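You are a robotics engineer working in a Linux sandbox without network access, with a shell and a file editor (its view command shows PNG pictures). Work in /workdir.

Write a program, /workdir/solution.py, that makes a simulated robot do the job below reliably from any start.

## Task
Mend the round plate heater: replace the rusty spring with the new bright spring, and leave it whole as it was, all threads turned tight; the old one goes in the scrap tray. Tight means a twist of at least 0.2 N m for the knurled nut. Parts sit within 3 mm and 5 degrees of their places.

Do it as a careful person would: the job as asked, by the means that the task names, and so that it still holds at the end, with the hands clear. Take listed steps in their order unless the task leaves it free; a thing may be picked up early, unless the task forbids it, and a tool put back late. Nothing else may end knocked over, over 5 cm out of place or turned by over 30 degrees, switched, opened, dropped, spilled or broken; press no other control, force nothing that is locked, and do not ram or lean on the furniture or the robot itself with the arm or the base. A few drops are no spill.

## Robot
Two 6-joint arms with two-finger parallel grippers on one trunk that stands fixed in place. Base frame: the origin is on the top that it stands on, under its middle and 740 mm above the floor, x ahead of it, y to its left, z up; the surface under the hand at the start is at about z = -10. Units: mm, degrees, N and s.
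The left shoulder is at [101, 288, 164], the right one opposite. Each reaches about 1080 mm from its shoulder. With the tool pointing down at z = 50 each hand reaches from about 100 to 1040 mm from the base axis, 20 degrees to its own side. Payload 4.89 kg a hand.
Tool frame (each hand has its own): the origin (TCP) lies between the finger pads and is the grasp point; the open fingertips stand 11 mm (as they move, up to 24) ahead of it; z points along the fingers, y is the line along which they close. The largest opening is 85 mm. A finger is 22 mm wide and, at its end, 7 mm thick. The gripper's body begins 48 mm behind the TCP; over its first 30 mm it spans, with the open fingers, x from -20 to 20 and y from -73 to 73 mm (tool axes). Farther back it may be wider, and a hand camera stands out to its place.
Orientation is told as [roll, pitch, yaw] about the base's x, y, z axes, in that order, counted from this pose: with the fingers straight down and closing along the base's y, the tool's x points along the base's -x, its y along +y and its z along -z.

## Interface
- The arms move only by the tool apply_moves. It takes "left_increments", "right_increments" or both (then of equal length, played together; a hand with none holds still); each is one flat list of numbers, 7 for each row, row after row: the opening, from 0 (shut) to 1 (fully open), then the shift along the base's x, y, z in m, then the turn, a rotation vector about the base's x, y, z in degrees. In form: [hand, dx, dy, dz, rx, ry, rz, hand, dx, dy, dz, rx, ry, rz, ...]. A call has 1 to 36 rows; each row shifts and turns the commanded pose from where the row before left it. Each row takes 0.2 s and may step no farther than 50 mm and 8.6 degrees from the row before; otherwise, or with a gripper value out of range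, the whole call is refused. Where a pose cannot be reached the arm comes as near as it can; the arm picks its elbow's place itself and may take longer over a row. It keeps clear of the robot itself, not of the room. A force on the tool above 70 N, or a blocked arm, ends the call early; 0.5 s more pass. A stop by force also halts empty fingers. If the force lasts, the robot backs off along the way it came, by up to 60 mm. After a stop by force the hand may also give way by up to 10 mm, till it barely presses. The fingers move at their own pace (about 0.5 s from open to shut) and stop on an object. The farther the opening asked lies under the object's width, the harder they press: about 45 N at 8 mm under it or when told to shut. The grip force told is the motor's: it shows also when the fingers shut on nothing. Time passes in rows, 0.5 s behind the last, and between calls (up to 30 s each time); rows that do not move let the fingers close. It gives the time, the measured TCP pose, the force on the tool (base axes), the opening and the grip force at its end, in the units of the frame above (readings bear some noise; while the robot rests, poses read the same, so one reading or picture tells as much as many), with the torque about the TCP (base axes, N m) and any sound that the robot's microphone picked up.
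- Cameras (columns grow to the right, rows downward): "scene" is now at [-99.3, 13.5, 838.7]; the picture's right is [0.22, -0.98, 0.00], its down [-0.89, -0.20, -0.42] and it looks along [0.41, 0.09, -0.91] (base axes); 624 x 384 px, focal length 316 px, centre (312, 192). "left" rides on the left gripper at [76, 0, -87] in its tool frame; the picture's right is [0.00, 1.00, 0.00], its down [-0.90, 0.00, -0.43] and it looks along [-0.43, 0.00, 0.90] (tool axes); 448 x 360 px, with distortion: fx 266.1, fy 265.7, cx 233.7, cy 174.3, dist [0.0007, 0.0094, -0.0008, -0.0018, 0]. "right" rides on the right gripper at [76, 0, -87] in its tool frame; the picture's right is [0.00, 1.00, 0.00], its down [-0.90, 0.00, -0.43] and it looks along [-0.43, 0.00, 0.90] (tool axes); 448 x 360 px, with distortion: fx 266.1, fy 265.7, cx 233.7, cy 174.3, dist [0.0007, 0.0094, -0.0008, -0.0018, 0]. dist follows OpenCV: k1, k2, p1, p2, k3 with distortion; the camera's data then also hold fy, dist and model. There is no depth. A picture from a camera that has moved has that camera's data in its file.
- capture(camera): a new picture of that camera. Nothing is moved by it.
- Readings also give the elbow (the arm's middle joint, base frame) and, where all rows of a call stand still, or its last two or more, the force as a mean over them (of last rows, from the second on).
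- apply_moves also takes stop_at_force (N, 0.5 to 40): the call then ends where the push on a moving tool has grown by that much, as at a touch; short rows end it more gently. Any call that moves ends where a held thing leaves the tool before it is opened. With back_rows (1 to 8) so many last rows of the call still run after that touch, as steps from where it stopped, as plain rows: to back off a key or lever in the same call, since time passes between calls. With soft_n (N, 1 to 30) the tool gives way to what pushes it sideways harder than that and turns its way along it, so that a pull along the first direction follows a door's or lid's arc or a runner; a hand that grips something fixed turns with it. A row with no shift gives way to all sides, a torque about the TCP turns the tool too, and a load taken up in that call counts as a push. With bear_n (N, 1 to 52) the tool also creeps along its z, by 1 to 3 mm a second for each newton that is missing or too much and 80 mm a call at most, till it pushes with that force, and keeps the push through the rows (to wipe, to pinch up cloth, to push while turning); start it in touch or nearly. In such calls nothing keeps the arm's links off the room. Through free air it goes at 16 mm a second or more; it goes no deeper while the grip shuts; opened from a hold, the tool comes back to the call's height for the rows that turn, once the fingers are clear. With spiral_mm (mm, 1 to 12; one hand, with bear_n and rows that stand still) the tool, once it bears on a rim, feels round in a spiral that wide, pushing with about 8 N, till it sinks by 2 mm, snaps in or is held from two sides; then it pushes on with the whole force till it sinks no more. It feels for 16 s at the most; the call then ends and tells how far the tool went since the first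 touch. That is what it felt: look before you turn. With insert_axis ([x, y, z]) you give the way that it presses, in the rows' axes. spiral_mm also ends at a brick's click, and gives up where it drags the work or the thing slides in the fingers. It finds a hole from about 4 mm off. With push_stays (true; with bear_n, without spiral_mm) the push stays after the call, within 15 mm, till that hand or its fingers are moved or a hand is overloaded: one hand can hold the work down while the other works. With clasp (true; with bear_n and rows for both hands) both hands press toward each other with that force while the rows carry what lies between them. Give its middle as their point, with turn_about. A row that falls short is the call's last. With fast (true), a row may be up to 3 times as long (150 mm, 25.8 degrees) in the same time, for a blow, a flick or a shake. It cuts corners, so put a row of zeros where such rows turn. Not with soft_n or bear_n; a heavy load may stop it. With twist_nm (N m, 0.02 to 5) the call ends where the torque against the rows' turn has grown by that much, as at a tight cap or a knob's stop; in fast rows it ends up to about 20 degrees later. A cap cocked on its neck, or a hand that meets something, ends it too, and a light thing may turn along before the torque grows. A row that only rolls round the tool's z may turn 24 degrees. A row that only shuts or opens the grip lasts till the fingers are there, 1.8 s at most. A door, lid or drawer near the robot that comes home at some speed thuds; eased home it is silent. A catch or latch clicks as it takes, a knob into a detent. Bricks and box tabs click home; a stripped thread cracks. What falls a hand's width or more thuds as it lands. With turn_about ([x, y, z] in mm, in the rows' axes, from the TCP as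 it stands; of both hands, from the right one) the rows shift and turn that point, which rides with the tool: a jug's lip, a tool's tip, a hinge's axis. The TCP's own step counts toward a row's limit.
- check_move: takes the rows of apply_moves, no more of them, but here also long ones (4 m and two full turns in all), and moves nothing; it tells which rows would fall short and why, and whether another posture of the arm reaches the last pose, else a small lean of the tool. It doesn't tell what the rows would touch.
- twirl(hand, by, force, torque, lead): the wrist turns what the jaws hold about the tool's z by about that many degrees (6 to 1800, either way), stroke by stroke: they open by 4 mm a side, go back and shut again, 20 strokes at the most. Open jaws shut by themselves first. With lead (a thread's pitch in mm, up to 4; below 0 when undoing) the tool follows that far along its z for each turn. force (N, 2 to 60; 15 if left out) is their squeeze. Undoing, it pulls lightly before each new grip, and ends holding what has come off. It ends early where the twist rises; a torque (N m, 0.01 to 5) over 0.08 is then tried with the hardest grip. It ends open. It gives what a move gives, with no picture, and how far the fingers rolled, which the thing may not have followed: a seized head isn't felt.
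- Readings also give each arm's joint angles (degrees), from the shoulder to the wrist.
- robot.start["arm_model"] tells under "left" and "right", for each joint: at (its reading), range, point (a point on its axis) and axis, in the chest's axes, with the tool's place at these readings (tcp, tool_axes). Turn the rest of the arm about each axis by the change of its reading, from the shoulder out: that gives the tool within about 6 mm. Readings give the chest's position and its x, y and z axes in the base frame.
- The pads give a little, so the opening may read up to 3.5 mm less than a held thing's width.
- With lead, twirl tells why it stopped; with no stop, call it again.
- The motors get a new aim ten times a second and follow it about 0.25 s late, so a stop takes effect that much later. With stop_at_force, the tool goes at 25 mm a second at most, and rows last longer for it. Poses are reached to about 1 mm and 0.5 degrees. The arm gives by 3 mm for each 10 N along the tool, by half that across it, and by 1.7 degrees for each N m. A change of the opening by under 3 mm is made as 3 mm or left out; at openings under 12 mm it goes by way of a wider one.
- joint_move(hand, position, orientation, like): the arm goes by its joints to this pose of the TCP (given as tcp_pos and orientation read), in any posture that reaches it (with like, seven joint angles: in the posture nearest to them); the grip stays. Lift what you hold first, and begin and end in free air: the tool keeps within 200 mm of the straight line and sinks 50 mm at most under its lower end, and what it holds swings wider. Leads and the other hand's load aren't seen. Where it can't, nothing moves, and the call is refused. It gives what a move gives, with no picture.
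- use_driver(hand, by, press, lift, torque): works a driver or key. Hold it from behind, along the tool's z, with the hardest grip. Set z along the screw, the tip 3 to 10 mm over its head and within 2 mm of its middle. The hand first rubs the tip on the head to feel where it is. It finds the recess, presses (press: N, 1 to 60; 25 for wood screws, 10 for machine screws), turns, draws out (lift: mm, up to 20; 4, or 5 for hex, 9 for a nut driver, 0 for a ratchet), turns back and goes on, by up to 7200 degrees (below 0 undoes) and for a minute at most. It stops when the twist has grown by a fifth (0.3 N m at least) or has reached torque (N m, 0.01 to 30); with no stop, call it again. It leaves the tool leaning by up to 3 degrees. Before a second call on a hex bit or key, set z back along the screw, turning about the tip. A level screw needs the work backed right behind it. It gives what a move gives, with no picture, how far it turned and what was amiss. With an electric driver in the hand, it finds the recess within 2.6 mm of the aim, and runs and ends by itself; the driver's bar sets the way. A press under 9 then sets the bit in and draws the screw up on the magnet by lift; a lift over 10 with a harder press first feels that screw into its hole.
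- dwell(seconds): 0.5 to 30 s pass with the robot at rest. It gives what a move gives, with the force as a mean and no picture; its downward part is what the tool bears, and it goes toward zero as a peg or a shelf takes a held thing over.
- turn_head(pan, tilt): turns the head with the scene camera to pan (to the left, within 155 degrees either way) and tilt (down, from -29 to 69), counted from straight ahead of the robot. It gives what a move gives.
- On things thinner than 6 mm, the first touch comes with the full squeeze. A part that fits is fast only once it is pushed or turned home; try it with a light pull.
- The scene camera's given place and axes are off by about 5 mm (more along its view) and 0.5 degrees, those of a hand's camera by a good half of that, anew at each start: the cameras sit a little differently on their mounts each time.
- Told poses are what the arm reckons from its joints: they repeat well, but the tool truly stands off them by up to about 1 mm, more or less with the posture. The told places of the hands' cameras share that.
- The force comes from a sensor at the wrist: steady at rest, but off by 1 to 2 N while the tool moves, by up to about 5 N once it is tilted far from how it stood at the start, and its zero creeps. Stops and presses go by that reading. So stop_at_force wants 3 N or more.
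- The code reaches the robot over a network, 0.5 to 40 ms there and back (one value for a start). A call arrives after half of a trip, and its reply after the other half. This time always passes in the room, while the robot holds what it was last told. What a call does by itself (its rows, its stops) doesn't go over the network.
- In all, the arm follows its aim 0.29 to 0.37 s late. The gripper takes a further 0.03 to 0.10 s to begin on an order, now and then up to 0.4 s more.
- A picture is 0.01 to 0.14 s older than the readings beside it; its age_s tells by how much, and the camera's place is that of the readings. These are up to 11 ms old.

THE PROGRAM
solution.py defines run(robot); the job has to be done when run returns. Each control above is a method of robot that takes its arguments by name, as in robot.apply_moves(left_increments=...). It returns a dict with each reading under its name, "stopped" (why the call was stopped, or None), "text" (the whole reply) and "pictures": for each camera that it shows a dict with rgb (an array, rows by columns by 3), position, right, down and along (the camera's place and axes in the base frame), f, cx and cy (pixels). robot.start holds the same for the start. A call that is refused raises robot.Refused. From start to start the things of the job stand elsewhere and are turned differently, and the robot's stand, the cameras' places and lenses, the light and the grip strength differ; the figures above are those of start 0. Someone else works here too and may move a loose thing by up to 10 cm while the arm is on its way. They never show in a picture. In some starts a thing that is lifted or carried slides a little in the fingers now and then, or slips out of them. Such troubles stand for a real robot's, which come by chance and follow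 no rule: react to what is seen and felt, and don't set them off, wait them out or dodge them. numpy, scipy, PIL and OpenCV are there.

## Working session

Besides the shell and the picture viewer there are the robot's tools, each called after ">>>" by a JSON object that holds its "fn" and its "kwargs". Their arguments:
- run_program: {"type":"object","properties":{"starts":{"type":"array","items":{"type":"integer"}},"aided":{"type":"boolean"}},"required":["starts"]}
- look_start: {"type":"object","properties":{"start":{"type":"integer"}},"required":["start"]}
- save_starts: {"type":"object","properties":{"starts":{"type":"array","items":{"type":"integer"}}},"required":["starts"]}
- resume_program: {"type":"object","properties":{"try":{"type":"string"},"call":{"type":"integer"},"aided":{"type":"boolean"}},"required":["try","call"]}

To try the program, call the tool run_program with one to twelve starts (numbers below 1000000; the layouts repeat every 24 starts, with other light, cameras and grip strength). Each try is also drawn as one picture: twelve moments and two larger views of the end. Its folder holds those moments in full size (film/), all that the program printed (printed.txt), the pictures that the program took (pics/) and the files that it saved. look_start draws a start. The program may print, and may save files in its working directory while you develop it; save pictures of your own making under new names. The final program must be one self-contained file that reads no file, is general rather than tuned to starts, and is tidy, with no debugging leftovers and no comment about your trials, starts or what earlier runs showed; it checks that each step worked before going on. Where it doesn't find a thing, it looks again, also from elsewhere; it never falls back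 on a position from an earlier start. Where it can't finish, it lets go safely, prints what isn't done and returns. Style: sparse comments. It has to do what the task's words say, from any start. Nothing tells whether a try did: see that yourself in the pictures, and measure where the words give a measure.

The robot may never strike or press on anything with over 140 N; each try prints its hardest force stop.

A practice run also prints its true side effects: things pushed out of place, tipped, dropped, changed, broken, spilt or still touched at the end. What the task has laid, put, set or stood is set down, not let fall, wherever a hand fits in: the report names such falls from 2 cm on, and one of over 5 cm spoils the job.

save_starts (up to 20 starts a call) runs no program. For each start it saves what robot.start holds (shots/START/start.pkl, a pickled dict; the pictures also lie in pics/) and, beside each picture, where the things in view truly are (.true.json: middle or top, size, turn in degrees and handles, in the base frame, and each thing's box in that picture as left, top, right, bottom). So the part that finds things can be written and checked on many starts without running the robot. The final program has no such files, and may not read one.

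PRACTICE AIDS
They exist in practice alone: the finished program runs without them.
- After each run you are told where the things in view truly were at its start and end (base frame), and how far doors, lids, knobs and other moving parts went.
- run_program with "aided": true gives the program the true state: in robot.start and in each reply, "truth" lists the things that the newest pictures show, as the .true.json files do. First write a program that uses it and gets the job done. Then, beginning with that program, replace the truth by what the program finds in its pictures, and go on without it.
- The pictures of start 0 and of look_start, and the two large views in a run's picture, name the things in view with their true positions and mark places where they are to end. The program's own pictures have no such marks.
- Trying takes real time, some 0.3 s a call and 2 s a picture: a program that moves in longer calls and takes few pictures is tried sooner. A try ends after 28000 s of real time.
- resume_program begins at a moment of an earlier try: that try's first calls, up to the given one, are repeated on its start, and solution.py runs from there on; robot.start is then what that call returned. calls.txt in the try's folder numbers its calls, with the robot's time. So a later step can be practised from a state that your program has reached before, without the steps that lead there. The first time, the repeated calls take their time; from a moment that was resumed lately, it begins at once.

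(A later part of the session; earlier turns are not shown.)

View /workdir/pics/m.png

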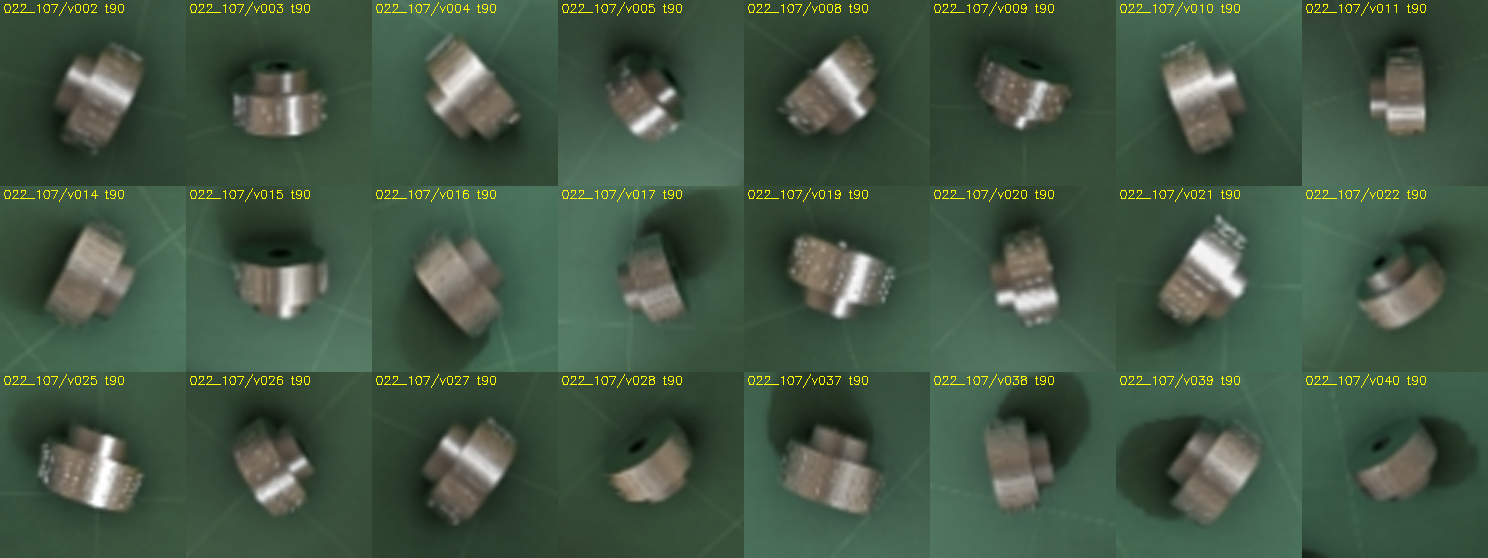

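```bash
cd /workdir && wc -l dev/src/* && cat dev/src/a_vision.py dev/src/b_things.py
```

```text
  273 dev/src/a_vision.py
  135 dev/src/b_things.py
  104 dev/src/c_arm.py
  263 dev/src/d_bench.py
  254 dev/src/e_job.py
 1029 total
"""Replaces the rusty spring of the round plate heater. Lengths are in mm, angles in degrees."""
from contextlib import suppress
from itertools import product

import cv2
import numpy as np
from scipy import ndimage
from scipy.optimize import least_squares
from scipy.spatial.transform import Rotation

UP = np.array([0.0, 0.0, 1.0])


class Trouble(Exception):
    """A step that cannot be finished."""


# Geometry

def turn(vector):
    """Rotation matrix of a rotation vector."""
    return cv2.Rodrigues(np.radians(np.asarray(vector, float)))[0]


def yawed(yaw, pitch=0.0):
    return turn([0, 0, yaw]) @ turn([0, pitch, 0])


def heading(vector):
    return float(np.degrees(np.arctan2(vector[1], vector[0])))


def wrap(angle, period=360):
    return (angle + period / 2) % period - period / 2


def at(point, z):
    return np.array([point[0], point[1], z], float)


def apart(a, b):
    """Level distance."""
    return np.linalg.norm(np.asarray(a)[..., :2] - np.asarray(b)[..., :2], axis=-1)


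def compass(count):
    angles = np.linspace(0, 2 * np.pi, count, endpoint=False)
    return np.stack([np.cos(angles), np.sin(angles), np.zeros(count)], axis=1)


def lattice(half_x, half_y, spacing):
    x, y = np.meshgrid(*(spacing * np.arange(-(half // spacing), half // spacing + 1) for half in (half_x, half_y)))
    return np.dstack([x, y, np.zeros_like(x)])


class Pose:
    def __init__(self, pos, axes=None):
        self.pos = np.array(pos, float)
        self.axes = np.eye(3) if axes is None else axes

    def __call__(self, points):
        return np.asarray(points) @ self.axes.T + self.pos

    def __mul__(self, other):
        return Pose(self(other.pos), self.axes @ other.axes)

    def inverse(self):
        return Pose(-self.pos @ self.axes, self.axes.T)

    def nudged(self, step):
        return Pose(self.pos + step[:3], turn(step[3:6]) @ self.axes)

    def raised(self, rise):
        return Pose(self.pos + rise * UP, self.axes)

    def third_nearest(self, yaw):
        """The same pose of a three-fold thing, with the yaw that is nearest to the given one."""
        return Pose(self.pos, yawed(yaw + wrap(self.yaw - yaw, 120)))

    @property
    def yaw(self):
        return wrap(heading(self.axes[:, 1]) - 90)

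    @property
    def lean(self):
        return float(np.degrees(np.arccos(min(1.0, abs(self.axes[2, 2])))))


# Vision

def sample(image, pixels):
    """Image values at a two-dimensional array of pixels."""
    return cv2.remap(image, pixels.astype(np.float32), None, cv2.INTER_LINEAR, borderMode=cv2.BORDER_REPLICATE)


class View:
    """A picture with the geometry of its camera."""

    def __init__(self, picture, mount=None):
        axes = np.stack([picture["right"], picture["down"], picture["along"]], axis=1)
        self.told = Pose(picture["position"], Rotation.from_matrix(axes).as_matrix())
        self.camera = self.told if mount is None else self.told * mount
        self.focal = np.array([picture["f"], picture.get("fy", picture["f"])])
        self.centre = np.array([picture["cx"], picture["cy"]])
        self.dist = np.array(picture.get("dist", np.zeros(5)), float)
        self.rgb = cv2.GaussianBlur(np.asarray(picture["rgb"], np.float32), (0, 0), 0.6)
        red, green, blue = cv2.split(self.rgb)
        self.layers = {
            "any": np.dstack([(red + green + blue) / 3, 1.5 * (red - green), (red + green) / 2 - blue]),
            "blue": blue - (red + 2 * green) / 3,
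            "yellow": (red + green) / 2 - blue,
            "green": green - red,
            "ungreen": red - green,
        }

    def project(self, points):
        local = (np.asarray(points, float) - self.camera.pos) @ self.camera.axes
        depth = np.maximum(local[..., 2], 1.0)
        x, y = np.clip(local[..., 0] / depth, -2, 2), np.clip(local[..., 1] / depth, -2, 2)
        k1, k2, p1, p2, k3 = self.dist
        r2 = x * x + y * y
        gain = 1 + r2 * (k1 + r2 * (k2 + r2 * k3))
        u = x * gain + 2 * p1 * x * y + p2 * (r2 + 2 * x * x)
        v = y * gain + p1 * (r2 + 2 * y * y) + 2 * p2 * x * y
        return np.stack([u, v], axis=-1) * self.focal + self.centre

    def slide(self, point, z):
        """The point at the height z that lies on the same line of sight."""
        ray = point - self.camera.pos
        return self.camera.pos + ray * (z - self.camera.pos[2]) / ray[2]

    def shows(self, pixels, margin=2):
        size = np.array(self.rgb.shape[1::-1])
        return np.all((pixels >= margin) & (pixels <= size - 1 - margin), axis=-1)

    def rustiness(self, points):
        red, green, blue = np.median(sample(self.rgb, self.project(points)[None])[0], axis=0)
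        return (red - green - abs(green - blue) / 2) / (red + green + blue + 1)

    def greens(self, points):
        """Which of a grid of points are seen as bare green board."""
        rgb = cv2.GaussianBlur(self.rgb, (0, 0), 1.0)
        green = rgb[..., 1] > np.maximum(1.2 * rgb[..., 0], 1.05 * rgb[..., 2]) + 2
        pixels = self.project(points)
        return self.shows(pixels) & (sample(cv2.erode(green.astype(np.float32), None), pixels) > 0.9)


class Outline:
    """Edge points of a level face, their outward normals, the layer they show in and the wall's depth below."""

    def __init__(self, points, normals, layer="any", wall=0.0, yaws=(0,)):
        self.points, self.normals = np.array(points, float), np.array(normals, float)
        self.layer, self.wall, self.yaws = layer, wall, yaws

    def tripled(self, offset):
        thirds = [yawed(yaw).T for yaw in (0, 120, 240)]
        return Outline(np.vstack([(self.points + offset) @ third for third in thirds]),
                       np.vstack([self.normals @ third for third in thirds]), self.layer, self.wall, range(0, 120, 3))

    def correlate(self, field, values, yaw, spacing):
        """Matches complex values at the points with a complex field, everywhere in it."""
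        cells = np.round(self.points @ yawed(yaw).T / spacing).astype(int)[:, :2]
        size = abs(cells).max()
        stencil = np.zeros((2 * size + 1, 2 * size + 1), complex)
        np.add.at(stencil, (cells[:, 1] + size, cells[:, 0] + size), values / len(cells))
        return sum(cv2.filter2D(np.float32(part(field)), -1, np.float32(part(stencil))) for part in (np.real, np.imag))

    def scores(self, view, pixels, spacing):
        """Yields for each yaw how well the edges match, on a level grid that shows at the given pixels."""
        down, across = np.gradient(np.atleast_3d(sample(view.layers[self.layer], pixels)), axis=(0, 1))
        noise = 3.0 * np.linalg.norm(np.gradient(pixels, axis=0), axis=2) + 1e-3
        power = 2 if self.layer == "any" else 1  # a doubled angle makes light and dark edges alike
        slope = -across - 1j * down
        field = np.sum(slope ** power, axis=2) / (np.sum(abs(slope) ** 2, axis=2) + noise ** 2) ** (power / 2)
        field *= view.shows(pixels)
        for yaw in self.yaws:
            yield self.correlate(field, (self.normals @ yawed(yaw).T @ (1, 1j, 0)) ** power, yaw, spacing)


class Coils(Outline):
    """The stripes on the upper side of a spring that lies along x."""

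    def __init__(self):
        super().__init__(lattice(13.5, 5.5, 0.5).reshape(-1, 3) + 6 * UP, [], yaws=range(0, 180, 6))

    def scores(self, view, pixels, spacing):
        grey = sample(view.rgb, pixels).mean(axis=2)
        detail = (grey - cv2.GaussianBlur(grey, (0, 0), 2 / spacing)) * view.shows(pixels)
        detail /= np.hypot(detail, 6)
        wave = np.exp(2j * np.pi * self.points @ (1, 0.12, 0) / 6.2)
        for yaw in self.yaws:
            yield np.hypot(*(self.correlate(detail, wave * phase, yaw, spacing) for phase in (1, 1j)))


def ring(radius, hole=0.0, z=0.0, layer="any", count=40):
    rim, bore = compass(count), compass(count // 2 if hole else 0)
    return Outline(np.vstack([rim * radius, bore * hole]) + z * UP, np.vstack([rim, -bore]), layer)


def polygon(corners, z, layer, count, yaws=(0,)):
    """The corners run anticlockwise."""
    corners = np.array([at(corner, z) for corner in corners])
    sides = np.roll(corners, -1, axis=0) - corners
    normals = np.cross(sides, UP) / np.linalg.norm(sides, axis=1, keepdims=True)
    return Outline(np.vstack([corners + share * sides for share in np.linspace(0.12, 0.88, count)]),
                   np.tile(normals, (count, 1)), layer, yaws=yaws)


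def rectangle(half, z, layer, count, yaw_step):
    return polygon(np.array([(1, 1), (-1, 1), (-1, -1), (1, -1)]) * half, z, layer, count, range(0, 180, yaw_step))


def three_arms(z):
    """The bracket's blue plate."""
    edge = [((x, side * (16.5 - 0.102 * x), 0), (0.1, side * 0.995, 0))
            for side in (-1, 1) for x in np.linspace(24, 50, 7)]
    for x, radius, ways in ((52, 11.2, compass(24)[np.r_[-5:6]]), (52, -3.75, compass(12)), (0, 24, compass(36)[5:8])):
        edge += [(way * abs(radius) + (x, 0, 0), way * np.sign(radius)) for way in ways]
    return Outline(*zip(*edge), "blue", wall=6.0).tripled(z * UP)


def sightings(view, outline, centre, reach, least, spacing=1.0):
    """Level poses of an outline round a point, as (score, pose), best first."""
    size = int(apart(outline.points, (0, 0)).max() / spacing) + 2
    grid = centre + lattice(reach + size * spacing, reach + size * spacing, spacing)
    pixels = view.project(grid + outline.points[0, 2] * UP)
    best, yaws = 0.0, 0
    for yaw, score in zip(outline.yaws, outline.scores(view, pixels, spacing)):
        best, yaws = np.maximum(best, score), np.where(score > best, yaw, yaws)
    peaks = (best > least) & (best == ndimage.maximum_filter(best, 2 * size)) & (apart(grid, centre) <= reach)
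    found = [(score, Pose(pos, yawed(yaw))) for score, pos, yaw in zip(best[peaks], grid[peaks], yaws[peaks])]
    return sorted(found, key=lambda sighting: -sighting[0])


class Edges:
    """The picture edges that lie within reach (pixels) of an outline."""

    def __init__(self, view, outline, pose, reach):
        facing = np.sum((pose.inverse()(view.camera.pos) - outline.points) * outline.normals, axis=1) > 0
        points = outline.points - np.outer(facing * outline.wall, UP)
        pixels = view.project(pose(points))
        along = view.project(pose(points + 0.2 * np.cross(UP, outline.normals))) - pixels
        across = along[:, ::-1] * (-1, 1) / (np.linalg.norm(along, axis=1, keepdims=True) + 1e-9)
        steps = np.arange(-reach - 1, reach + 1.01, 0.25)
        profile = sample(view.layers[outline.layer], pixels[:, None] + steps[:, None] * across[:, None])
        drop = profile[:, :-8] - profile[:, 8:]
        drop = np.linalg.norm(drop, axis=2) if drop.ndim == 3 else drop
        drop = ndimage.gaussian_filter1d(drop, 1.0, axis=1, mode="nearest")
        best, strength = drop.argmax(axis=1), drop.max(axis=1)
        good = view.shows(pixels, reach + 2) & (best > 0) & (best < drop.shape[1] - 1) & (strength > 3)
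        self.view, self.points, self.across = view, points[good], across[good]
        self.pixels = (pixels + steps[4:-4][best, None] * across)[good]
        self.weights = np.minimum(1, strength[good] / 15)

    def misses(self, pose):
        return np.sum((self.view.project(pose(self.points)) - self.pixels) * self.across, axis=1)


def fit(views, outlines, pose, slack, reaches=(4, 2.5, 2)):
    """Fits a pose to edges; slack is how far each of its six values may stray. Gives it with the share of edges met."""
    scales = np.diag(np.array(slack, float))[np.nonzero(slack)]

    def misses(values):
        return np.concatenate([edges.misses(pose.nudged(values @ scales)) for edges in found])

    values = np.zeros(len(scales))
    for reach in reaches:
        found = [Edges(view, outline, pose.nudged(values @ scales), reach) for view, outline in product(views, outlines)]
        weights = np.concatenate([edges.weights for edges in found])
        values = least_squares(lambda trial: np.append(misses(trial) * weights, trial / 2), values,
                               loss="cauchy", f_scale=reach / 4, max_nfev=15).x
    total = len(views) * sum(len(outline.points) for outline in outlines)
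    return pose.nudged(values @ scales), np.sum(abs(misses(values)) < 1.0) / total


# The things of the job; heights count from the top of the green board

TABLE, TRAY_FLOOR, TRAY_RIM, PLATE, STUD_TIP, NUT_TOP, KNOB_TOP = -9, 4, 25, 28, 80, 82, 98
THREAD_TURNS, THREAD_PITCH = 6, 1.0
BOARD_HALF, TRAY_HALF = np.array([170, 370]), np.array([55, 42.5])
PLATE_RADIUS, STUDS = 75, 52 * compass(3)
RIGHTING = -25  # from this pitch the hand can give a part a quarter turn

BOARD_EDGE = rectangle(BOARD_HALF, 0, "green", 60, 2)
LABEL = polygon([(15.5, -43), (39.3, -56.3), (39.3, -29.7)], PLATE, "yellow", 13)
COLLAR = ring(8, z=8)
NUT_FACES = ring(13.1, 3.45).tripled(at(STUDS[0], NUT_TOP))


class Thing:
    """Found by its first outline, which has to score `least` on a grid of `spacing`, then fitted with `slack`."""
    pose = None
    half = 0.0  # height of the pose's origin over the foot
    spacing = 2
    slack = (5, 5, 0, 0, 0, 5)

    def postures(self):
        """The ways it may rest: outline, least score, height of the origin and pitch."""
        return [(self.outlines[0], self.least, self.half, 0)]

    def confirm(self, view, pose):
        """The completed pose of a sighting, or None if it is something else."""
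        return pose


class Heater(Thing):
    name, outlines, least = "heater", [ring(PLATE_RADIUS, z=25, layer="ungreen", count=90), LABEL], 0.2

    def confirm(self, view, pose):
        inside = (LABEL.points + LABEL.points.mean(axis=0) / 4) / 1.25
        poses = [Pose(pose.pos, yawed(yaw)) for yaw in range(0, 360, 2)]
        yellow = sample(view.layers["yellow"], view.project([turned(inside) for turned in poses])).mean(axis=1)
        return poses[yellow.argmax()] if yellow.max() > np.median(yellow) + 20 else None

    def bumps(self):
        """Top middles and radii of upright cylinders that enclose it."""
        studs = [(self.pose(at(stud, STUD_TIP)), 3) for stud in STUDS]
        return [(self.pose(PLATE * UP), PLATE_RADIUS + 1), (self.pose((-80, 0, 22)), 9), *studs]


class Tray(Thing):
    name, outlines, least = "scrap tray", [rectangle(TRAY_HALF, TRAY_RIM, "yellow", 24, 3)], 0.4


class Part(Thing):
    """The fingertips take it `bite` below its top; seat and grip are its poses on the heater and in the hand."""
    grip = None
    spacing = 1
    slack = (3, 3, 8, 0, 0, 0)
    room = 45
    tumbles = (0, 90, -90, 180)  # the pitches in which it may be set down, best first

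    def __init__(self, name, seat=None):
        self.name, self.seat = name, seat

    @property
    def lying(self):
        return self.pose.lean > 45

    @property
    def upright(self):
        return self.pose.axes[2, 2] > 0.7

    @property
    def top(self):
        return self.pose.pos + (self.radius if self.lying else self.half) * UP

    def bumps(self):
        if self.lying:
            return [(self.top + end * self.half * self.pose.axes[:, 2], self.radius + 2) for end in (-0.5, 0.5)]
        return [(self.top, self.radius)]

    def grips(self, pose, yaws):
        """Hand poses that would hold it in a pose, best first."""
        lying = pose.lean > 45
        if lying:
            pitches, yaws = (RIGHTING, 0, 20, 35, RIGHTING + 90), heading(pose.axes[:, 2]) + np.array([180, 0])
        else:
            pitches = (0, -15, 15, RIGHTING, 30) if pose.axes[2, 2] > 0 else (RIGHTING, 0, -15, 15, 30)
        lowest = pose.pos + (2 - self.radius if lying else self.half - self.bite) * UP
        for pitch, yaw in product(pitches, yaws):
            axes = yawed(yaw, pitch)
            pad = lowest + PAD * abs(axes[2]).sum() * UP
            if pose.axes[2, 2] < 0.7:  # after a quarter turn it has to stand out below the pads
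                pad += max(4, 17 - (self.half if lying else self.radius)) * np.sign(pitch) * yawed(yaw)[:, 0]
            yield Pose(pad + (FINGERTIP - PAD) * axes[:, 2], axes)


class Nut(Part):
    outlines, least = [ring(13.1, 3.45, 8)], 0.55
    radius, half, bite = 13, 8, 13

    def confirm(self, view, pose):
        collar_up = pose.lean < 45 and sightings(view, COLLAR, pose.pos, 2, 0.25)
        return Pose(pose.pos, yawed(0, 180)) if collar_up else pose


class Spring(Part):
    outlines, least = [ring(9.2, 4.7, 16)], 0.55
    radius, half, bite = 9.25, 16, 18
    tumbles = (0, 180, 90, -90)
    rusty = False

    @property
    def upright(self):
        return not self.lying

    def postures(self):
        return super().postures() + [(Coils(), 0.36, self.radius, 90)]

    def rustiness(self, view, pose):
        return view.rustiness(pose.pos + (pose.lean < 45) * self.half * UP + 7 * compass(24))

    def confirm(self, view, pose):
        return pose if (self.rustiness(view, pose) > 0.08) == self.rusty else None


class Bracket(Part):
    outlines, least = [three_arms(-13), ring(11.5, z=19)], 0.3
    radius, half, bite = 12, 19, 20
    spacing, slack, room = 2, (3, 3, 8, 8, 8, 5), 82

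    def confirm(self, view, pose):
        return pose.third_nearest(self.pose.yaw)

    def bumps(self):
        arms = [(self.pose(at(share * stud, -13)), 14) for stud, share in product(STUDS, (0.3, 0.65, 0.95))]
        return super().bumps() + arms
```

```bash
cd /workdir && cat dev/src/c_arm.py dev/src/d_bench.py
```

```text
# The arm; a hand's axes are those of the base while it points down at yaw 0, with its camera towards -x

OPEN, FINGERTIP, PAD, ALOFT = 85, 24, 11, 390
WRIST, WRIST_LINK, SHOULDER_OFFSET, ROLL_LIMIT = 242, 100, 133, 167


class Arm:
    """Moves one hand through steps, each of them a pose or an opening."""

    def __init__(self, robot, side):
        self.robot, self.side, self.reply = robot, side, robot.start
        self.foot = np.add(robot.start["arm_model"][side]["point"][0], robot.start["chest position"])
        self.sign = np.sign(self.foot[1])
        self.aim, self.opening = self.pose, min(OPEN, self.width)

    def reading(self, name):
        return np.array(self.reply[f"{self.side}_{name}"], float)

    @property
    def pose(self):
        axes = Rotation.from_euler("xyz", self.reading("orientation"), degrees=True).as_matrix()
        return Pose(self.reading("tcp_pos"), axes)

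    @property
    def width(self):
        return float(self.reading("gripper_width"))

    def bearing(self, pose):
        """Heading of the arm's plane, from which the wrist rolls equally far either way."""
        wrist = pose(WRIST * UP)
        aside = np.degrees(np.arcsin(min(1.0, SHOULDER_OFFSET / apart(wrist, self.foot))))
        return heading(wrist - self.foot) + self.sign * aside

    def roll(self, pose):
        return wrap(pose.yaw - self.bearing(pose))

    def angles(self, pose):
        roll, pitch, _ = Rotation.from_matrix(pose.axes).as_euler("xyz", degrees=True)
        return np.array([roll, pitch, self.bearing(pose) + self.roll(pose)])

    def hull(self, pose, opening):
        """Points on the outside of the fingers, the gripper, its camera and the wrist."""
        slices = [(-FINGERTIP, PAD, 8), (0, PAD, 12), (14, 14, 20), (27, 19, 33), (48, 20, 48), (78, 20, 48)]
        points = [(x, side * (opening / 2 + y), z) for z, half, thickness in slices
                  for x, y, side in product((-half, 0, half), np.linspace(0, thickness, 4), (-1, 1))]
        link = np.cross(pose.axes[:, 2], yawed(self.bearing(pose))[:, 1])
        balls = [(pose((-76, 0, 92)), 28), (pose(105 * UP), 46), (pose(160 * UP), 58), (pose(WRIST * UP), 65),
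                 (pose(WRIST * UP) + WRIST_LINK * link / np.linalg.norm(link), 70)]
        bowl = np.vstack([compass(16) * np.cos(dip) - UP * np.sin(dip) for dip in np.radians([0, 40, 65, 90])])
        return np.vstack([pose(points)] + [centre + radius * bowl for centre, radius in balls])

    def rows(self, steps, pace=45, swing=8.4):
        """Yields the rows for some steps, each with the aim that it leaves."""
        aim, opening = self.aim, self.opening
        for step in steps:
            if not isinstance(step, Pose):
                opening, step = step, aim
            origin, angles = aim.pos, self.angles(aim)
            way, turns = step.pos - origin, self.angles(step) - angles
            only_rolls = max(aim.lean, step.lean) < 0.3 and np.linalg.norm(way) < 1.5
            needed = max(np.linalg.norm(way) / pace, np.linalg.norm(turns) / max(swing, 23.9 * only_rolls))
            for share in np.linspace(0, 1, int(needed) + 2)[1:]:
                shift = np.round(origin + share * way - aim.pos, 1)
                axes = Rotation.from_euler("xyz", angles + share * turns, degrees=True).as_matrix()
                spin = Rotation.from_matrix(axes @ aim.axes.T).as_rotvec(degrees=True)
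                aim = Pose(aim.pos + shift, axes)
                yield np.r_[opening / OPEN, shift / 1000, spin], aim

    def increments(self, rows):
        return {f"{self.side}_increments": np.concatenate([row for row, _ in rows]).tolist()}

    def reaches(self, *steps):
        try:
            reply = self.robot.check_move(**self.increments(self.rows(steps, pace=100, swing=30)))
        except self.robot.Refused:
            return False
        return "fall short" not in reply["text"]

    def move(self, *steps, pace=45, **options):
        """Gives the reason if the move was stopped."""
        rows = list(self.rows(steps, pace))
        for first in range(0, len(rows), 36):
            batch = rows[first:first + 36]
            self.reply = self.robot.apply_moves(**self.increments(batch), **options)
            self.opening, self.aim = OPEN * batch[-1][0][0], batch[-1][1]
            if self.reply["stopped"]:
                break
        stopped, pose = self.reply["stopped"], self.pose
        if "bear_n" in options or (stopped and "twist_nm" in options):
            self.aim = pose
        elif stopped or np.linalg.norm(self.reading("wrist_force")) < 2.5:
            askew = np.linalg.norm(pose.axes - self.aim.axes) > 0.02
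            self.aim = Pose(np.where(abs(pose.pos - self.aim.pos) > 0.9, pose.pos, self.aim.pos),
                            pose.axes if askew else self.aim.axes)
        return stopped

    def stand_back(self):
        self.move(Pose(at(self.aim.pos, ALOFT), self.aim.axes))
        self.move(Pose(at(self.foot + (340, 60 * self.sign, 0), ALOFT)))

    def picture(self):
        return self.robot.capture(camera=self.side)["pictures"][self.side]


# Finding things and moving among them

CRUISE, SURVEY = 150, 220
BOARD_GRID = lattice(*BOARD_HALF, 2)


class Bench:
    """Knows where the things are and takes the working hand among them."""

    def __init__(self, robot):
        self.robot = robot
        self.arm, self.idle = Arm(robot, "left"), Arm(robot, "right")
        self.heater, self.tray = Heater(), Tray()
        self.nuts = [Nut("knurled nut", Pose(at(stud, NUT_TOP - Nut.half))) for stud in STUDS]
        self.bracket = Bracket("bracket", Pose((KNOB_TOP - Bracket.half) * UP))
        self.springs = [Spring("spring", Pose(at(stud, PLATE + Spring.half))) for stud in STUDS]
        self.new = Spring("new spring")
        self.parts = [*self.nuts, self.bracket, *self.springs, self.new]
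        self.board = self.mount = self.bias = self.load = self.old = None
        self.green = np.zeros(BOARD_GRID.shape[:2], bool)
        self.failures = 0

    @property
    def floor(self):
        return self.board.pos[2]

    def others(self, thing):
        return [part for part in self.parts if part.pose and part not in (thing, self.load)]

    def ground(self, points, margin=0.0):
        """Height of the board, the table or the leaflet that slopes up behind the board."""
        on_board = self.board.inverse()(points)[:, :2]
        beside = np.any(abs(on_board) > BOARD_HALF + margin / 2, axis=1)
        return self.floor + np.clip(2 * (on_board[:, 0] + margin - BOARD_HALF[0]) - 30, TABLE * beside, 280)

    def relief(self, points, margin=0.0, skip=None):
        """Height of whatever stands under the points, or within the margin of them."""
        heights = self.ground(points, margin)
        if self.tray.pose and skip is not self.tray:
            outside = np.max(abs(self.tray.pose.inverse()(points)[:, :2]) - TRAY_HALF, axis=1)
            tray = self.tray.pose.pos[2] + np.where(outside > -5 - margin, TRAY_RIM, TRAY_FLOOR)
            heights = np.where(outside < margin, tray, heights)
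        for thing in [self.heater] * (skip is not self.heater) + self.others(skip):
            for top, radius in thing.bumps():
                heights = np.where(apart(points, top) < radius + margin, np.maximum(heights, top[2]), heights)
        return heights

    def support(self, point, thing):
        foot = point + 8 * compass(9)
        return np.median(self.relief(foot, skip=thing) if isinstance(thing, Part) else self.ground(foot))

    def clear(self, pose, opening, skip=None):
        hull = self.arm.hull(pose, opening)
        return np.all(hull[:, 2] > self.relief(hull, 3.0, skip))

    def route(self, goal, opening=OPEN, skip=None):
        """Poses that lead over the work to straight above the goal, or None if the hand cannot get to the goal."""
        if abs(self.arm.roll(goal)) > ROLL_LIMIT + 1 or not self.clear(goal, opening, skip):
            return None
        start, end = (pose.raised(max(0.0, self.floor + CRUISE - pose.pos[2])) for pose in (self.arm.aim, goal))
        hub = [Pose(at(self.heater.pose.pos, self.floor + SURVEY), yawed(pose.yaw)) for pose in (start, end)]
        margin = 0.02 * at(goal.pos - self.heater.pose.pos, 0)
        way_back = [Pose(pose.pos + margin, pose.axes) for pose in (goal, end)]
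        for steps in ([start, end], [start, *hub, end]):
            flight = [pose for _, pose in self.arm.rows(steps, 100, 30) if pose.pos[2] > self.floor + CRUISE - 1]
            if all(self.clear(pose, OPEN) for pose in flight) and self.arm.reaches(*steps, goal, *way_back):
                return steps
        return None

    def move(self, *steps, **options):
        """Moves the hand, and notices a collision or a lost load. Tells whether the move was stopped."""
        stopped = self.arm.move(*steps, **options)
        if self.load:
            part = self.load
            part.pose = self.arm.pose * part.grip
            if self.arm.width < max(self.arm.opening + 1, 1.4 * part.radius) or "left the tool" in (stopped or ""):
                self.load = None
                raise Trouble(f"the {part.name} is not in the fingers")
        if stopped and set(options) <= {"pace"}:
            raise Trouble(f"the arm was {stopped}")
        return bool(stopped)

    def approach(self, goals, opening=OPEN, skip=None):
        """Goes above the first of the goals that can be reached and gives it, or None."""
        for goal in goals:
            steps = self.route(goal, opening, skip)
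            if steps:
                self.move(*steps, *([] if self.load else [opening]))
                return goal
        return None

    def lower(self, goal, beyond=0.0):
        """Sinks to the goal, or beyond it, till something is touched. Gives the height left above the goal."""
        for _ in range(3):
            height = self.arm.pose.pos[2]
            if not self.move(goal.raised(8), pace=5, stop_at_force=4):
                self.move(goal.raised(-beyond), pace=2, stop_at_force=4)
                break
            if self.arm.pose.pos[2] > height - 2:
                break
        return self.arm.pose.pos[2] - goal.pos[2]

    def rise(self):
        self.move(self.arm.aim.raised(max(0.0, self.floor + CRUISE - self.arm.aim.pos[2])), pace=25)

    def yaws(self, first=None):
        """All hand yaws, beginning with the usual one; after a failure they begin elsewhere."""
        first = self.heater.pose.yaw + 180 - 50 * self.failures if first is None else first
        return [first + offset for offset in sorted(range(-160, 181, 20), key=abs)]

    def look(self, point, aheads, height=CRUISE, yaw=None):
        """A view from above a point, with the hand ahead of it by one of the given lengths; None if out of reach."""
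        over = at(point, self.floor + height)
        goals = (Pose(over + ahead * yawed(yaw)[:, 0], yawed(yaw)) for ahead, yaw in product(aheads, self.yaws(yaw)))
        if not self.approach(goals):
            return None
        view = View(self.arm.picture(), self.mount)
        self.green |= view.greens(self.board(BOARD_GRID))
        return view

    def sight(self, view, thing, point, reach, rigour=1.0):
        """Poses in which a thing may be showing round a point, best first. A part may be perched on the heater."""
        found = []
        areas = [(point, reach, -3)]
        if isinstance(thing, Part) and thing.pose:
            areas += [(self.heater.pose.pos, thing.room + 30, level) for level in (PLATE, 48, 68)]
        rivals = [other for other in self.others(thing) if type(thing) in (Spring, type(other))]
        for (middle, radius, level), (outline, least, rest, pitch) in product(areas, thing.postures()):
            top, centre = outline.points[0, 2] * UP, at(middle, self.floor + level + rest)
            for score, pose in sightings(view, outline, centre, radius, rigour * least, thing.spacing):
                support = self.support(pose.pos, thing)
                if abs(support - self.floor - level) < 12:
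                    pose.pos = view.slide(pose.pos + top, support + rest + top[2]) - top
                elif pitch or level < 0:
                    continue
                pose = apart(pose.pos, point) < reach and thing.confirm(view, Pose(pose.pos, yawed(pose.yaw, pitch)))
                if pose and all(apart(view.slide(rival.top, pose.pos[2] + top[2]), pose.pos) > 18 for rival in rivals):
                    found.append((score - least, pose))
        return [pose for _, pose in sorted(found, key=lambda sighting: -sighting[0])]

    def measure(self, views, thing, pose):
        """Fits the pose of an upright thing; one that is about level on its support is taken to stand on it."""
        pose, share = fit(views, thing.outlines, pose, thing.slack, (4 * thing.spacing, 3, 2))
        rest = self.support(pose.pos, thing) + thing.half
        if abs(pose.pos[2] - rest) < 5.5 and pose.lean < 2.5:
            slack = np.multiply(thing.slack, (1, 1, 0, 0, 0, 1))
            pose, _ = fit(views[-1:], thing.outlines, Pose(at(pose.pos, rest), yawed(pose.yaw)), slack)
        return pose, share

    def find(self, thing):
        """Looks where a thing was last, then farther and farther off; what it sees it checks from straight above."""
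        last = thing.pose.pos if thing.pose else self.heater.pose.pos / 2
        stations = self.board(lattice(160, 320, 160).reshape(-1, 3) - (90, 0, 0))
        for point, height in [(last, CRUISE)] + [(point, SURVEY) for point in stations[apart(stations, last).argsort()]]:
            wide = self.look(point, (0, -60, -120), height)
            for guess in self.sight(wide, thing, point, 180, 0.85)[:3] if wide else []:
                close = self.look(guess.pos, (50 if thing.spacing == 1 else 20, 0, -40))
                for pose in self.sight(close, thing, guess.pos, 20)[:1] if close else []:
                    share = 1.0
                    if pose.axes[2, 2] > 0.7:
                        pose, share = self.measure([wide, close], thing, pose)
                    if share > thing.least:
                        thing.pose = pose
                        return
        raise Trouble(f"the {thing.name} was not found")

    def overview(self):
        """Looks down on the heater, always from the same side; gives the view and the heater's pose as it shows."""
        view = self.look(self.heater.pose.pos, (15, -20), yaw=self.heater.pose.yaw + 180)
        if not view:
            raise Trouble("the heater is out of reach")
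        pose, share = fit([view], self.heater.outlines, self.heater.pose, self.heater.slack, (6, 3, 2))
        return view, pose if share > 0.45 else None

    def check_heater(self):
        """Brings the poses of the heater and of the parts on it up to date, and gives the view."""
        before = self.heater.pose
        view, shown = self.overview()
        if not shown:
            self.find(self.heater)
            view, shown = self.overview()
        self.heater.pose = shown * self.bias if shown else self.heater.pose
        for part in self.others(self.heater):
            if apart(part.pose.pos, before.pos) < PLATE_RADIUS:
                part.pose = self.heater.pose * before.inverse() * part.pose
        return view

    def scan_room(self):
        """Finds the board, the heater and the tray roughly with the scene camera."""
        for pan in (None, 0, 45, -45, 100, -100):
            if pan is not None:
                self.robot.turn_head(pan=pan, tilt=62)
            view = View(self.robot.capture(camera="scene")["pictures"]["scene"])
            for _, board in sightings(view, BOARD_EDGE, np.zeros(3), 600, 0.25, 8)[:1]:
                board, _ = fit([view], [BOARD_EDGE], board, (15, 15, 0, 0, 0, 3))
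                self.board = Pose(board.pos, yawed(board.yaw + 180 * (board.axes[:, 0] @ board.pos < 0)))
                for thing, least in ((self.heater, 0.4), (self.tray, 0.75)):
                    seen = [pose for _, pose in sightings(view, thing.outlines[0], board.pos, 420, least, 3)
                            if self.board.inverse()(pose.pos)[0] < BOARD_HALF[0] - 40]
                    thing.pose = seen[0] if seen else thing.pose
            if self.heater.pose and self.tray.pose:
                return
        if not self.heater.pose:
            raise Trouble("the heater was not found")

    def feel_height(self):
        """Sets the board's height by a touch on the bracket's knob."""
        top = self.heater.pose((KNOB_TOP + FINGERTIP) * UP)
        knob = self.approach((Pose(top, yawed(yaw)) for yaw in self.yaws()), 0, self.bracket)
        rise = self.lower(knob.raised(10), beyond=28) + 10 if knob else np.inf
        if abs(rise) > 16:
            raise Trouble("the bracket's knob was not felt where it was seen")
        self.board, self.heater.pose = self.board.raised(rise), self.heater.pose.raised(rise)

    def calibrate(self):
        """Measures the heater's pose, and how the hand camera sits on its mount, from the nuts seen all round."""
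        heater = self.heater.pose
        views = [self.look(heater.pos + side * self.board.axes[:, 1], [0], SURVEY) for side in (-130, 130)]
        views += [self.look(heater.pos, [25], yaw=self.arm.bearing(heater) + roll) for roll in (135, 45, -45, -135)]
        views = [view for view in views if view]
        seen = [(view, fit([view], [NUT_FACES], pose.third_nearest(heater.yaw), (5, 5, 10, 0, 0, 5))[0])
                for view in views for _, pose in sightings(view, NUT_FACES, heater.pos, 25, 0.25, 1.5)[:1]]
        if len(seen) < 4:
            raise Trouble("the nuts were not seen")

        def misses(values):
            for view in views:
                view.camera = view.told * Pose(np.zeros(3)).nudged(values)
            return np.concatenate([edges.misses(moved(values)) * edges.weights for edges in found])

        def moved(values):
            return heater.nudged(np.r_[values[6:8], 0, 0, 0, values[8]])

        best = np.zeros(9)
        for reach in (3, 2, 2):
            found = [Edges(view, NUT_FACES, pose, reach) for view, pose in seen]
            best = least_squares(lambda values: np.append(misses(values), values[:6] / (8, 8, 8, 1, 1, 1)), best,
                                 loss="cauchy", f_scale=reach / 4).x
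            met = np.sum(abs(misses(best)) < 1)
            seen = [(view, moved(best)) for view, _ in seen]
        if met < 0.6 * len(seen) * len(NUT_FACES.points):
            raise Trouble("the pictures of the heater do not agree")
        self.mount, self.heater.pose = Pose(np.zeros(3)).nudged(best), moved(best)
        self.board, _ = fit(views, [BOARD_EDGE], self.board, (15, 15, 0, 0, 0, 2), (16, 8, 3))
        self.green = np.any([view.greens(self.board(BOARD_GRID)) for view in views], axis=0)

    def survey(self):
        self.idle.stand_back()
        self.idle.move(Pose(at(self.idle.foot + (170, 310 * self.idle.sign, 0), ALOFT)), stop_at_force=10)
        self.arm.stand_back()
        self.scan_room()
        self.heater.pose = Pose(self.heater.pose.pos, yawed(self.board.yaw + 180))
        self.find(self.heater)
        self.feel_height()
        self.calibrate()
        _, shown = self.overview()
        if not shown:
            raise Trouble("the heater's plate was not seen")
        self.bias = shown.inverse() * self.heater.pose
        for part in (*self.nuts, self.bracket, *self.springs):
            part.pose = self.heater.pose * part.seat
```

```bash
cd /workdir && cat dev/src/e_job.py
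```

```text
# The job

TRIES, TIGHT = 5, 0.4


class Mender(Bench):
    def sits(self, part):
        """Whether a part is seen on its stud or studs."""
        if not part.seat or apart(part.pose.pos, self.heater.pose(part.seat.pos)) > 25:
            return False
        view = self.check_heater()
        seat = self.heater.pose * part.seat
        seen = sightings(view, part.outlines[0], seat.pos + 2 * UP, 5, 0.7 * part.least, part.spacing)
        if not seen or not part.confirm(view, seen[0][1]):
            return False
        part.pose = seat
        return True

    def reach_round(self, part, rise=0.0):
        yaws = self.yaws(part.pose.yaw + 180 if part is self.bracket else None)
        goal = self.approach(part.grips(part.pose.raised(rise), yaws), 2 * part.radius + 16, part)
        if not goal or self.lower(goal) > 3:
            raise Trouble(f"the fingers cannot get round the {part.name}")

    def lift(self, part, screwed=False):
        self.reach_round(part)
        part.grip = self.arm.pose.inverse() * part.pose
        part.grip.pos[1] = 0
        if screwed:
            self.unscrew()
        self.load = part
        self.move(0)
        if self.move(self.arm.aim.raised(2 * part.half + 5), pace=5, stop_at_force=10):
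            self.release()
            raise Trouble(f"the {part.name} is stuck")
        self.rise()

    def release(self):
        self.load = None
        if self.arm.width > self.arm.opening + 1:
            self.move(min(OPEN, self.arm.width + 12))
        self.rise()

    def set_down(self, part, spots):
        """Sets the held part on one of the spots: upright if the grip allows, otherwise so that it can be righted."""
        opening = 2 * part.radius + 16
        upright = -heading(part.grip.axes[::-2, 2])
        tumbles = [tumble for tumble in part.tumbles if RIGHTING - 7 < wrap(upright + tumble) < RIGHTING + 97]

        def goals():
            for tumble, spot, yaw in product(tumbles, spots, self.yaws(self.arm.aim.yaw)):
                axes, lying = yawed(yaw, wrap(upright + tumble)), abs(tumble) == 90
                pose = Pose(spot + (part.radius if lying else part.half) * UP, axes @ part.grip.axes)
                if not lying or part is self.old or self.route(next(part.grips(pose, [yaw])), opening):
                    yield pose * part.grip.inverse()

        goal = self.approach(goals(), opening)
        if not goal:
            raise Trouble(f"there is no place for the {part.name}")
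        if self.lower(goal, beyond=12) > 13:
            self.green &= apart(self.board(BOARD_GRID), part.pose.pos) > 15
            raise Trouble(f"something is in the way of the {part.name}")
        self.release()

    def park(self, part):
        """Sets the held part on a bare stretch of the board nearby."""
        grid = self.board(BOARD_GRID)
        bare = self.green & (self.relief(grid.reshape(-1, 3)) < self.floor + 1).reshape(self.green.shape)
        room = 2 * ndimage.distance_transform_edt(np.pad(bare, 1))[1:-1:12, 1:-1:12]
        spots = grid[::12, ::12][room > part.room]
        costs = apart(spots, part.pose.pos) + apart(spots, self.heater.pose.pos) - room[room > part.room]
        self.set_down(part, spots[costs.argsort()][:25])

    def take(self, part):
        """Ends with a loose part hanging straight down from the fingers."""
        for _ in range(6):
            self.find(part)
            self.lift(part)
            if part.upright and part.grip.lean < 5:
                return
            self.park(part)
        raise Trouble(f"the {part.name} does not stay upright")

    def check_grip(self, part, view):
        """Corrects the grip for a part that has turned or slid down in the fingers a little."""
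        expected = self.arm.pose * part.grip
        for _, pose in sightings(view, part.outlines[0], expected.pos, 8, 0.7 * part.least, part.spacing)[:1]:
            if part is self.bracket:
                pose, _ = fit([view], part.outlines, pose.third_nearest(expected.yaw), part.slack, (8, 4, 2.5, 2))
            else:
                pose, _ = fit([view], part.outlines, pose, (2, 2, 0, 0, 0, 0))
                way, ray = self.arm.pose.axes[:, 0], pose(part.half * UP) - view.camera.pos
                pose.pos -= ray * ((pose.pos - expected.pos) @ way) / (ray @ way)
            if -4 < pose.pos[2] - expected.pos[2] < 3 and pose.lean < 2.5:
                part.grip = self.arm.pose.inverse() * pose
                return
        raise Trouble(f"the {part.name} has shifted in the fingers")

    def stroke(self, way, opening, **options):
        """Turns the nut between the fingers by the wrist's whole range; way 1 undoes it. Tells if it was stopped."""
        pos, bearing = self.arm.aim.pos, self.arm.bearing(self.arm.aim)
        lowest = self.floor + NUT_TOP - Nut.bite + FINGERTIP
        end = at(pos, max(lowest, pos[2] + way * THREAD_PITCH * ROLL_LIMIT / 180))
        self.move(2 * Nut.radius + 8, Pose(pos, yawed(self.arm.aim.yaw)), Pose(pos, yawed(bearing - way * ROLL_LIMIT)))
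        stopped = self.move(opening, Pose(end, yawed(bearing + way * ROLL_LIMIT)), **options)
        if self.arm.width < 2 * Nut.radius - 3.5:
            raise Trouble("the nut is not between the fingers")
        return stopped

    def unscrew(self):
        for count in range(1, 2 * THREAD_TURNS):
            self.stroke(1, 16)
            if count > THREAD_TURNS:
                held = self.arm.aim
                if not self.move(held.raised(4), pace=1, stop_at_force=5):
                    return
                self.move(held)
        raise Trouble("a nut does not come off")

    def snug(self):
        """Turns the nut on in small steps with the hardest grip; tells whether it came to bear the twist."""
        pos, yaw = self.arm.aim.pos, self.arm.aim.yaw
        yaw += 60 * (self.arm.roll(self.arm.aim) < 0)
        self.move(2 * Nut.radius + 8, Pose(pos, yawed(yaw)), 0)
        twists = [0.0]
        for step in range(1, 31):
            self.move(Pose(pos, yawed(yaw - 2 * step)))
            twists.append(self.arm.reading("ft_torque")[2])
            if min(twists[-2:]) > 0.3 and twists[-1] > TIGHT:
                return True
        return False

    def take_off(self, part):
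        seated = self.sits(part)
        if not seated:
            self.find(part)
        self.lift(part, screwed=seated and part in self.nuts)
        self.park(part)

    def pick_rusty(self):
        view = self.check_heater()
        rustiness = [spring.rustiness(view, spring.pose) for spring in self.springs]
        if sum(value > 0.08 for value in rustiness) != 1:
            raise Trouble("the rusty spring was not made out")
        self.old = self.springs[np.argmax(rustiness)]
        self.old.name, self.old.rusty, self.new.seat = "rusty spring", True, self.old.seat

    def in_tray(self, part):
        self.find(part)
        self.find(self.tray)
        local = self.tray.pose.inverse()(part.pose.pos)
        return np.all(abs(local[:2]) < TRAY_HALF - 8) and local[2] < TRAY_RIM + 5

    def scrap(self):
        if not self.sits(self.old) and self.in_tray(self.old):
            return
        self.lift(self.old)
        self.find(self.tray)
        self.set_down(self.old, self.tray.pose([(x, 0, TRAY_FLOOR) for x in (0, 15, -15)]))
        if not self.in_tray(self.old):
            raise Trouble("the rusty spring is not in the scrap tray")

    def put_on(self, part):
        if self.sits(part):
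            return
        self.take(part)
        self.check_grip(part, self.check_heater())
        seat = (self.heater.pose * part.seat).raised(THREAD_TURNS * THREAD_PITCH * (part in self.nuts))
        yaws = [seat.yaw - part.grip.yaw] if part is self.bracket else self.yaws(self.arm.aim.yaw)
        goal = self.approach((Pose(seat.pos - yawed(yaw) @ part.grip.pos, yawed(yaw)) for yaw in yaws), self.arm.width + 12)
        if not goal:
            raise Trouble(f"the place of the {part.name} is out of reach")
        depth = self.floor + STUD_TIP - seat.pos[2] + part.half
        short = self.lower(goal.raised(depth), beyond=depth + 5) + depth
        if 3.5 < short < depth + 4:
            self.move(self.arm.aim, self.arm.aim, bear_n=6, spiral_mm=4)
            short = self.arm.pose.pos[2] - goal.pos[2]
        if not -4.5 < short < depth / 2:
            raise Trouble(f"the {part.name} does not go on")
        self.release()
        if not self.sits(part):
            raise Trouble(f"the {part.name} is not in its place")

    def screw_on(self, nut):
        self.put_on(nut)
        self.reach_round(nut, rise=THREAD_TURNS * THREAD_PITCH)
        if not any(self.stroke(-1, 21, twist_nm=0.15) and self.snug() for _ in range(THREAD_TURNS + 5)):
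            raise Trouble("a nut does not get tight")
        self.release()
        view = self.check_heater()
        pose, _ = fit([view], nut.outlines, nut.pose, (0.3, 0.3, 8, 0, 0, 0))
        if pose.pos[2] > nut.pose.pos[2] + 3:
            raise Trouble("a nut has not run down to the bracket")

    def lay_out(self):
        """Makes sure of the tray and the new spring before anything is taken apart."""
        self.find(self.tray)
        for _ in range(4):
            self.find(self.new)
            if not self.new.lying:
                return
            self.lift(self.new)
            self.park(self.new)
        raise Trouble("the new spring does not stay upright")

    def free_hand(self):
        if self.load:
            self.rise()
            self.park(self.load)
        elif self.board:
            self.release()

    def let_go(self):
        """The last resort: sets what is still held on whatever is below it."""
        if self.load:
            self.lower(Pose(at(self.arm.aim.pos, self.floor + TABLE), self.arm.aim.axes))
            self.release()

    def persist(self, step, *parts):
        for self.failures in range(TRIES):
            try:
                if self.failures:
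                    self.free_hand()
                return step(*parts)
            except (Trouble, self.robot.Refused) as trouble:
                reason = trouble
        raise Trouble(reason)

    def steps(self):
        return [("find the heater", self.survey),
                ("find the scrap tray and the new spring", self.lay_out),
                *((f"take off nut {number}", self.take_off, nut) for number, nut in enumerate(self.nuts, 1)),
                ("take off the bracket", self.take_off, self.bracket),
                ("pick out the rusty spring", self.pick_rusty),
                ("put the rusty spring in the scrap tray", self.scrap),
                ("put on the new spring", self.put_on, self.new),
                ("put back the bracket", self.put_on, self.bracket),
                *((f"screw nut {number} tight", self.screw_on, nut) for number, nut in enumerate(self.nuts, 1))]


def run(robot):
    mender = Mender(robot)
    steps = mender.steps()
    try:
        while steps:
            mender.persist(*steps[0][1:])
            steps.pop(0)
    except Trouble as trouble:
        print(f"Stopped because {trouble}. Not done: {'; '.join(step[0] for step in steps)}.")
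    for step in (mender.free_hand, mender.let_go, mender.arm.stand_back):
        with suppress(Trouble, robot.Refused):
            step()
```

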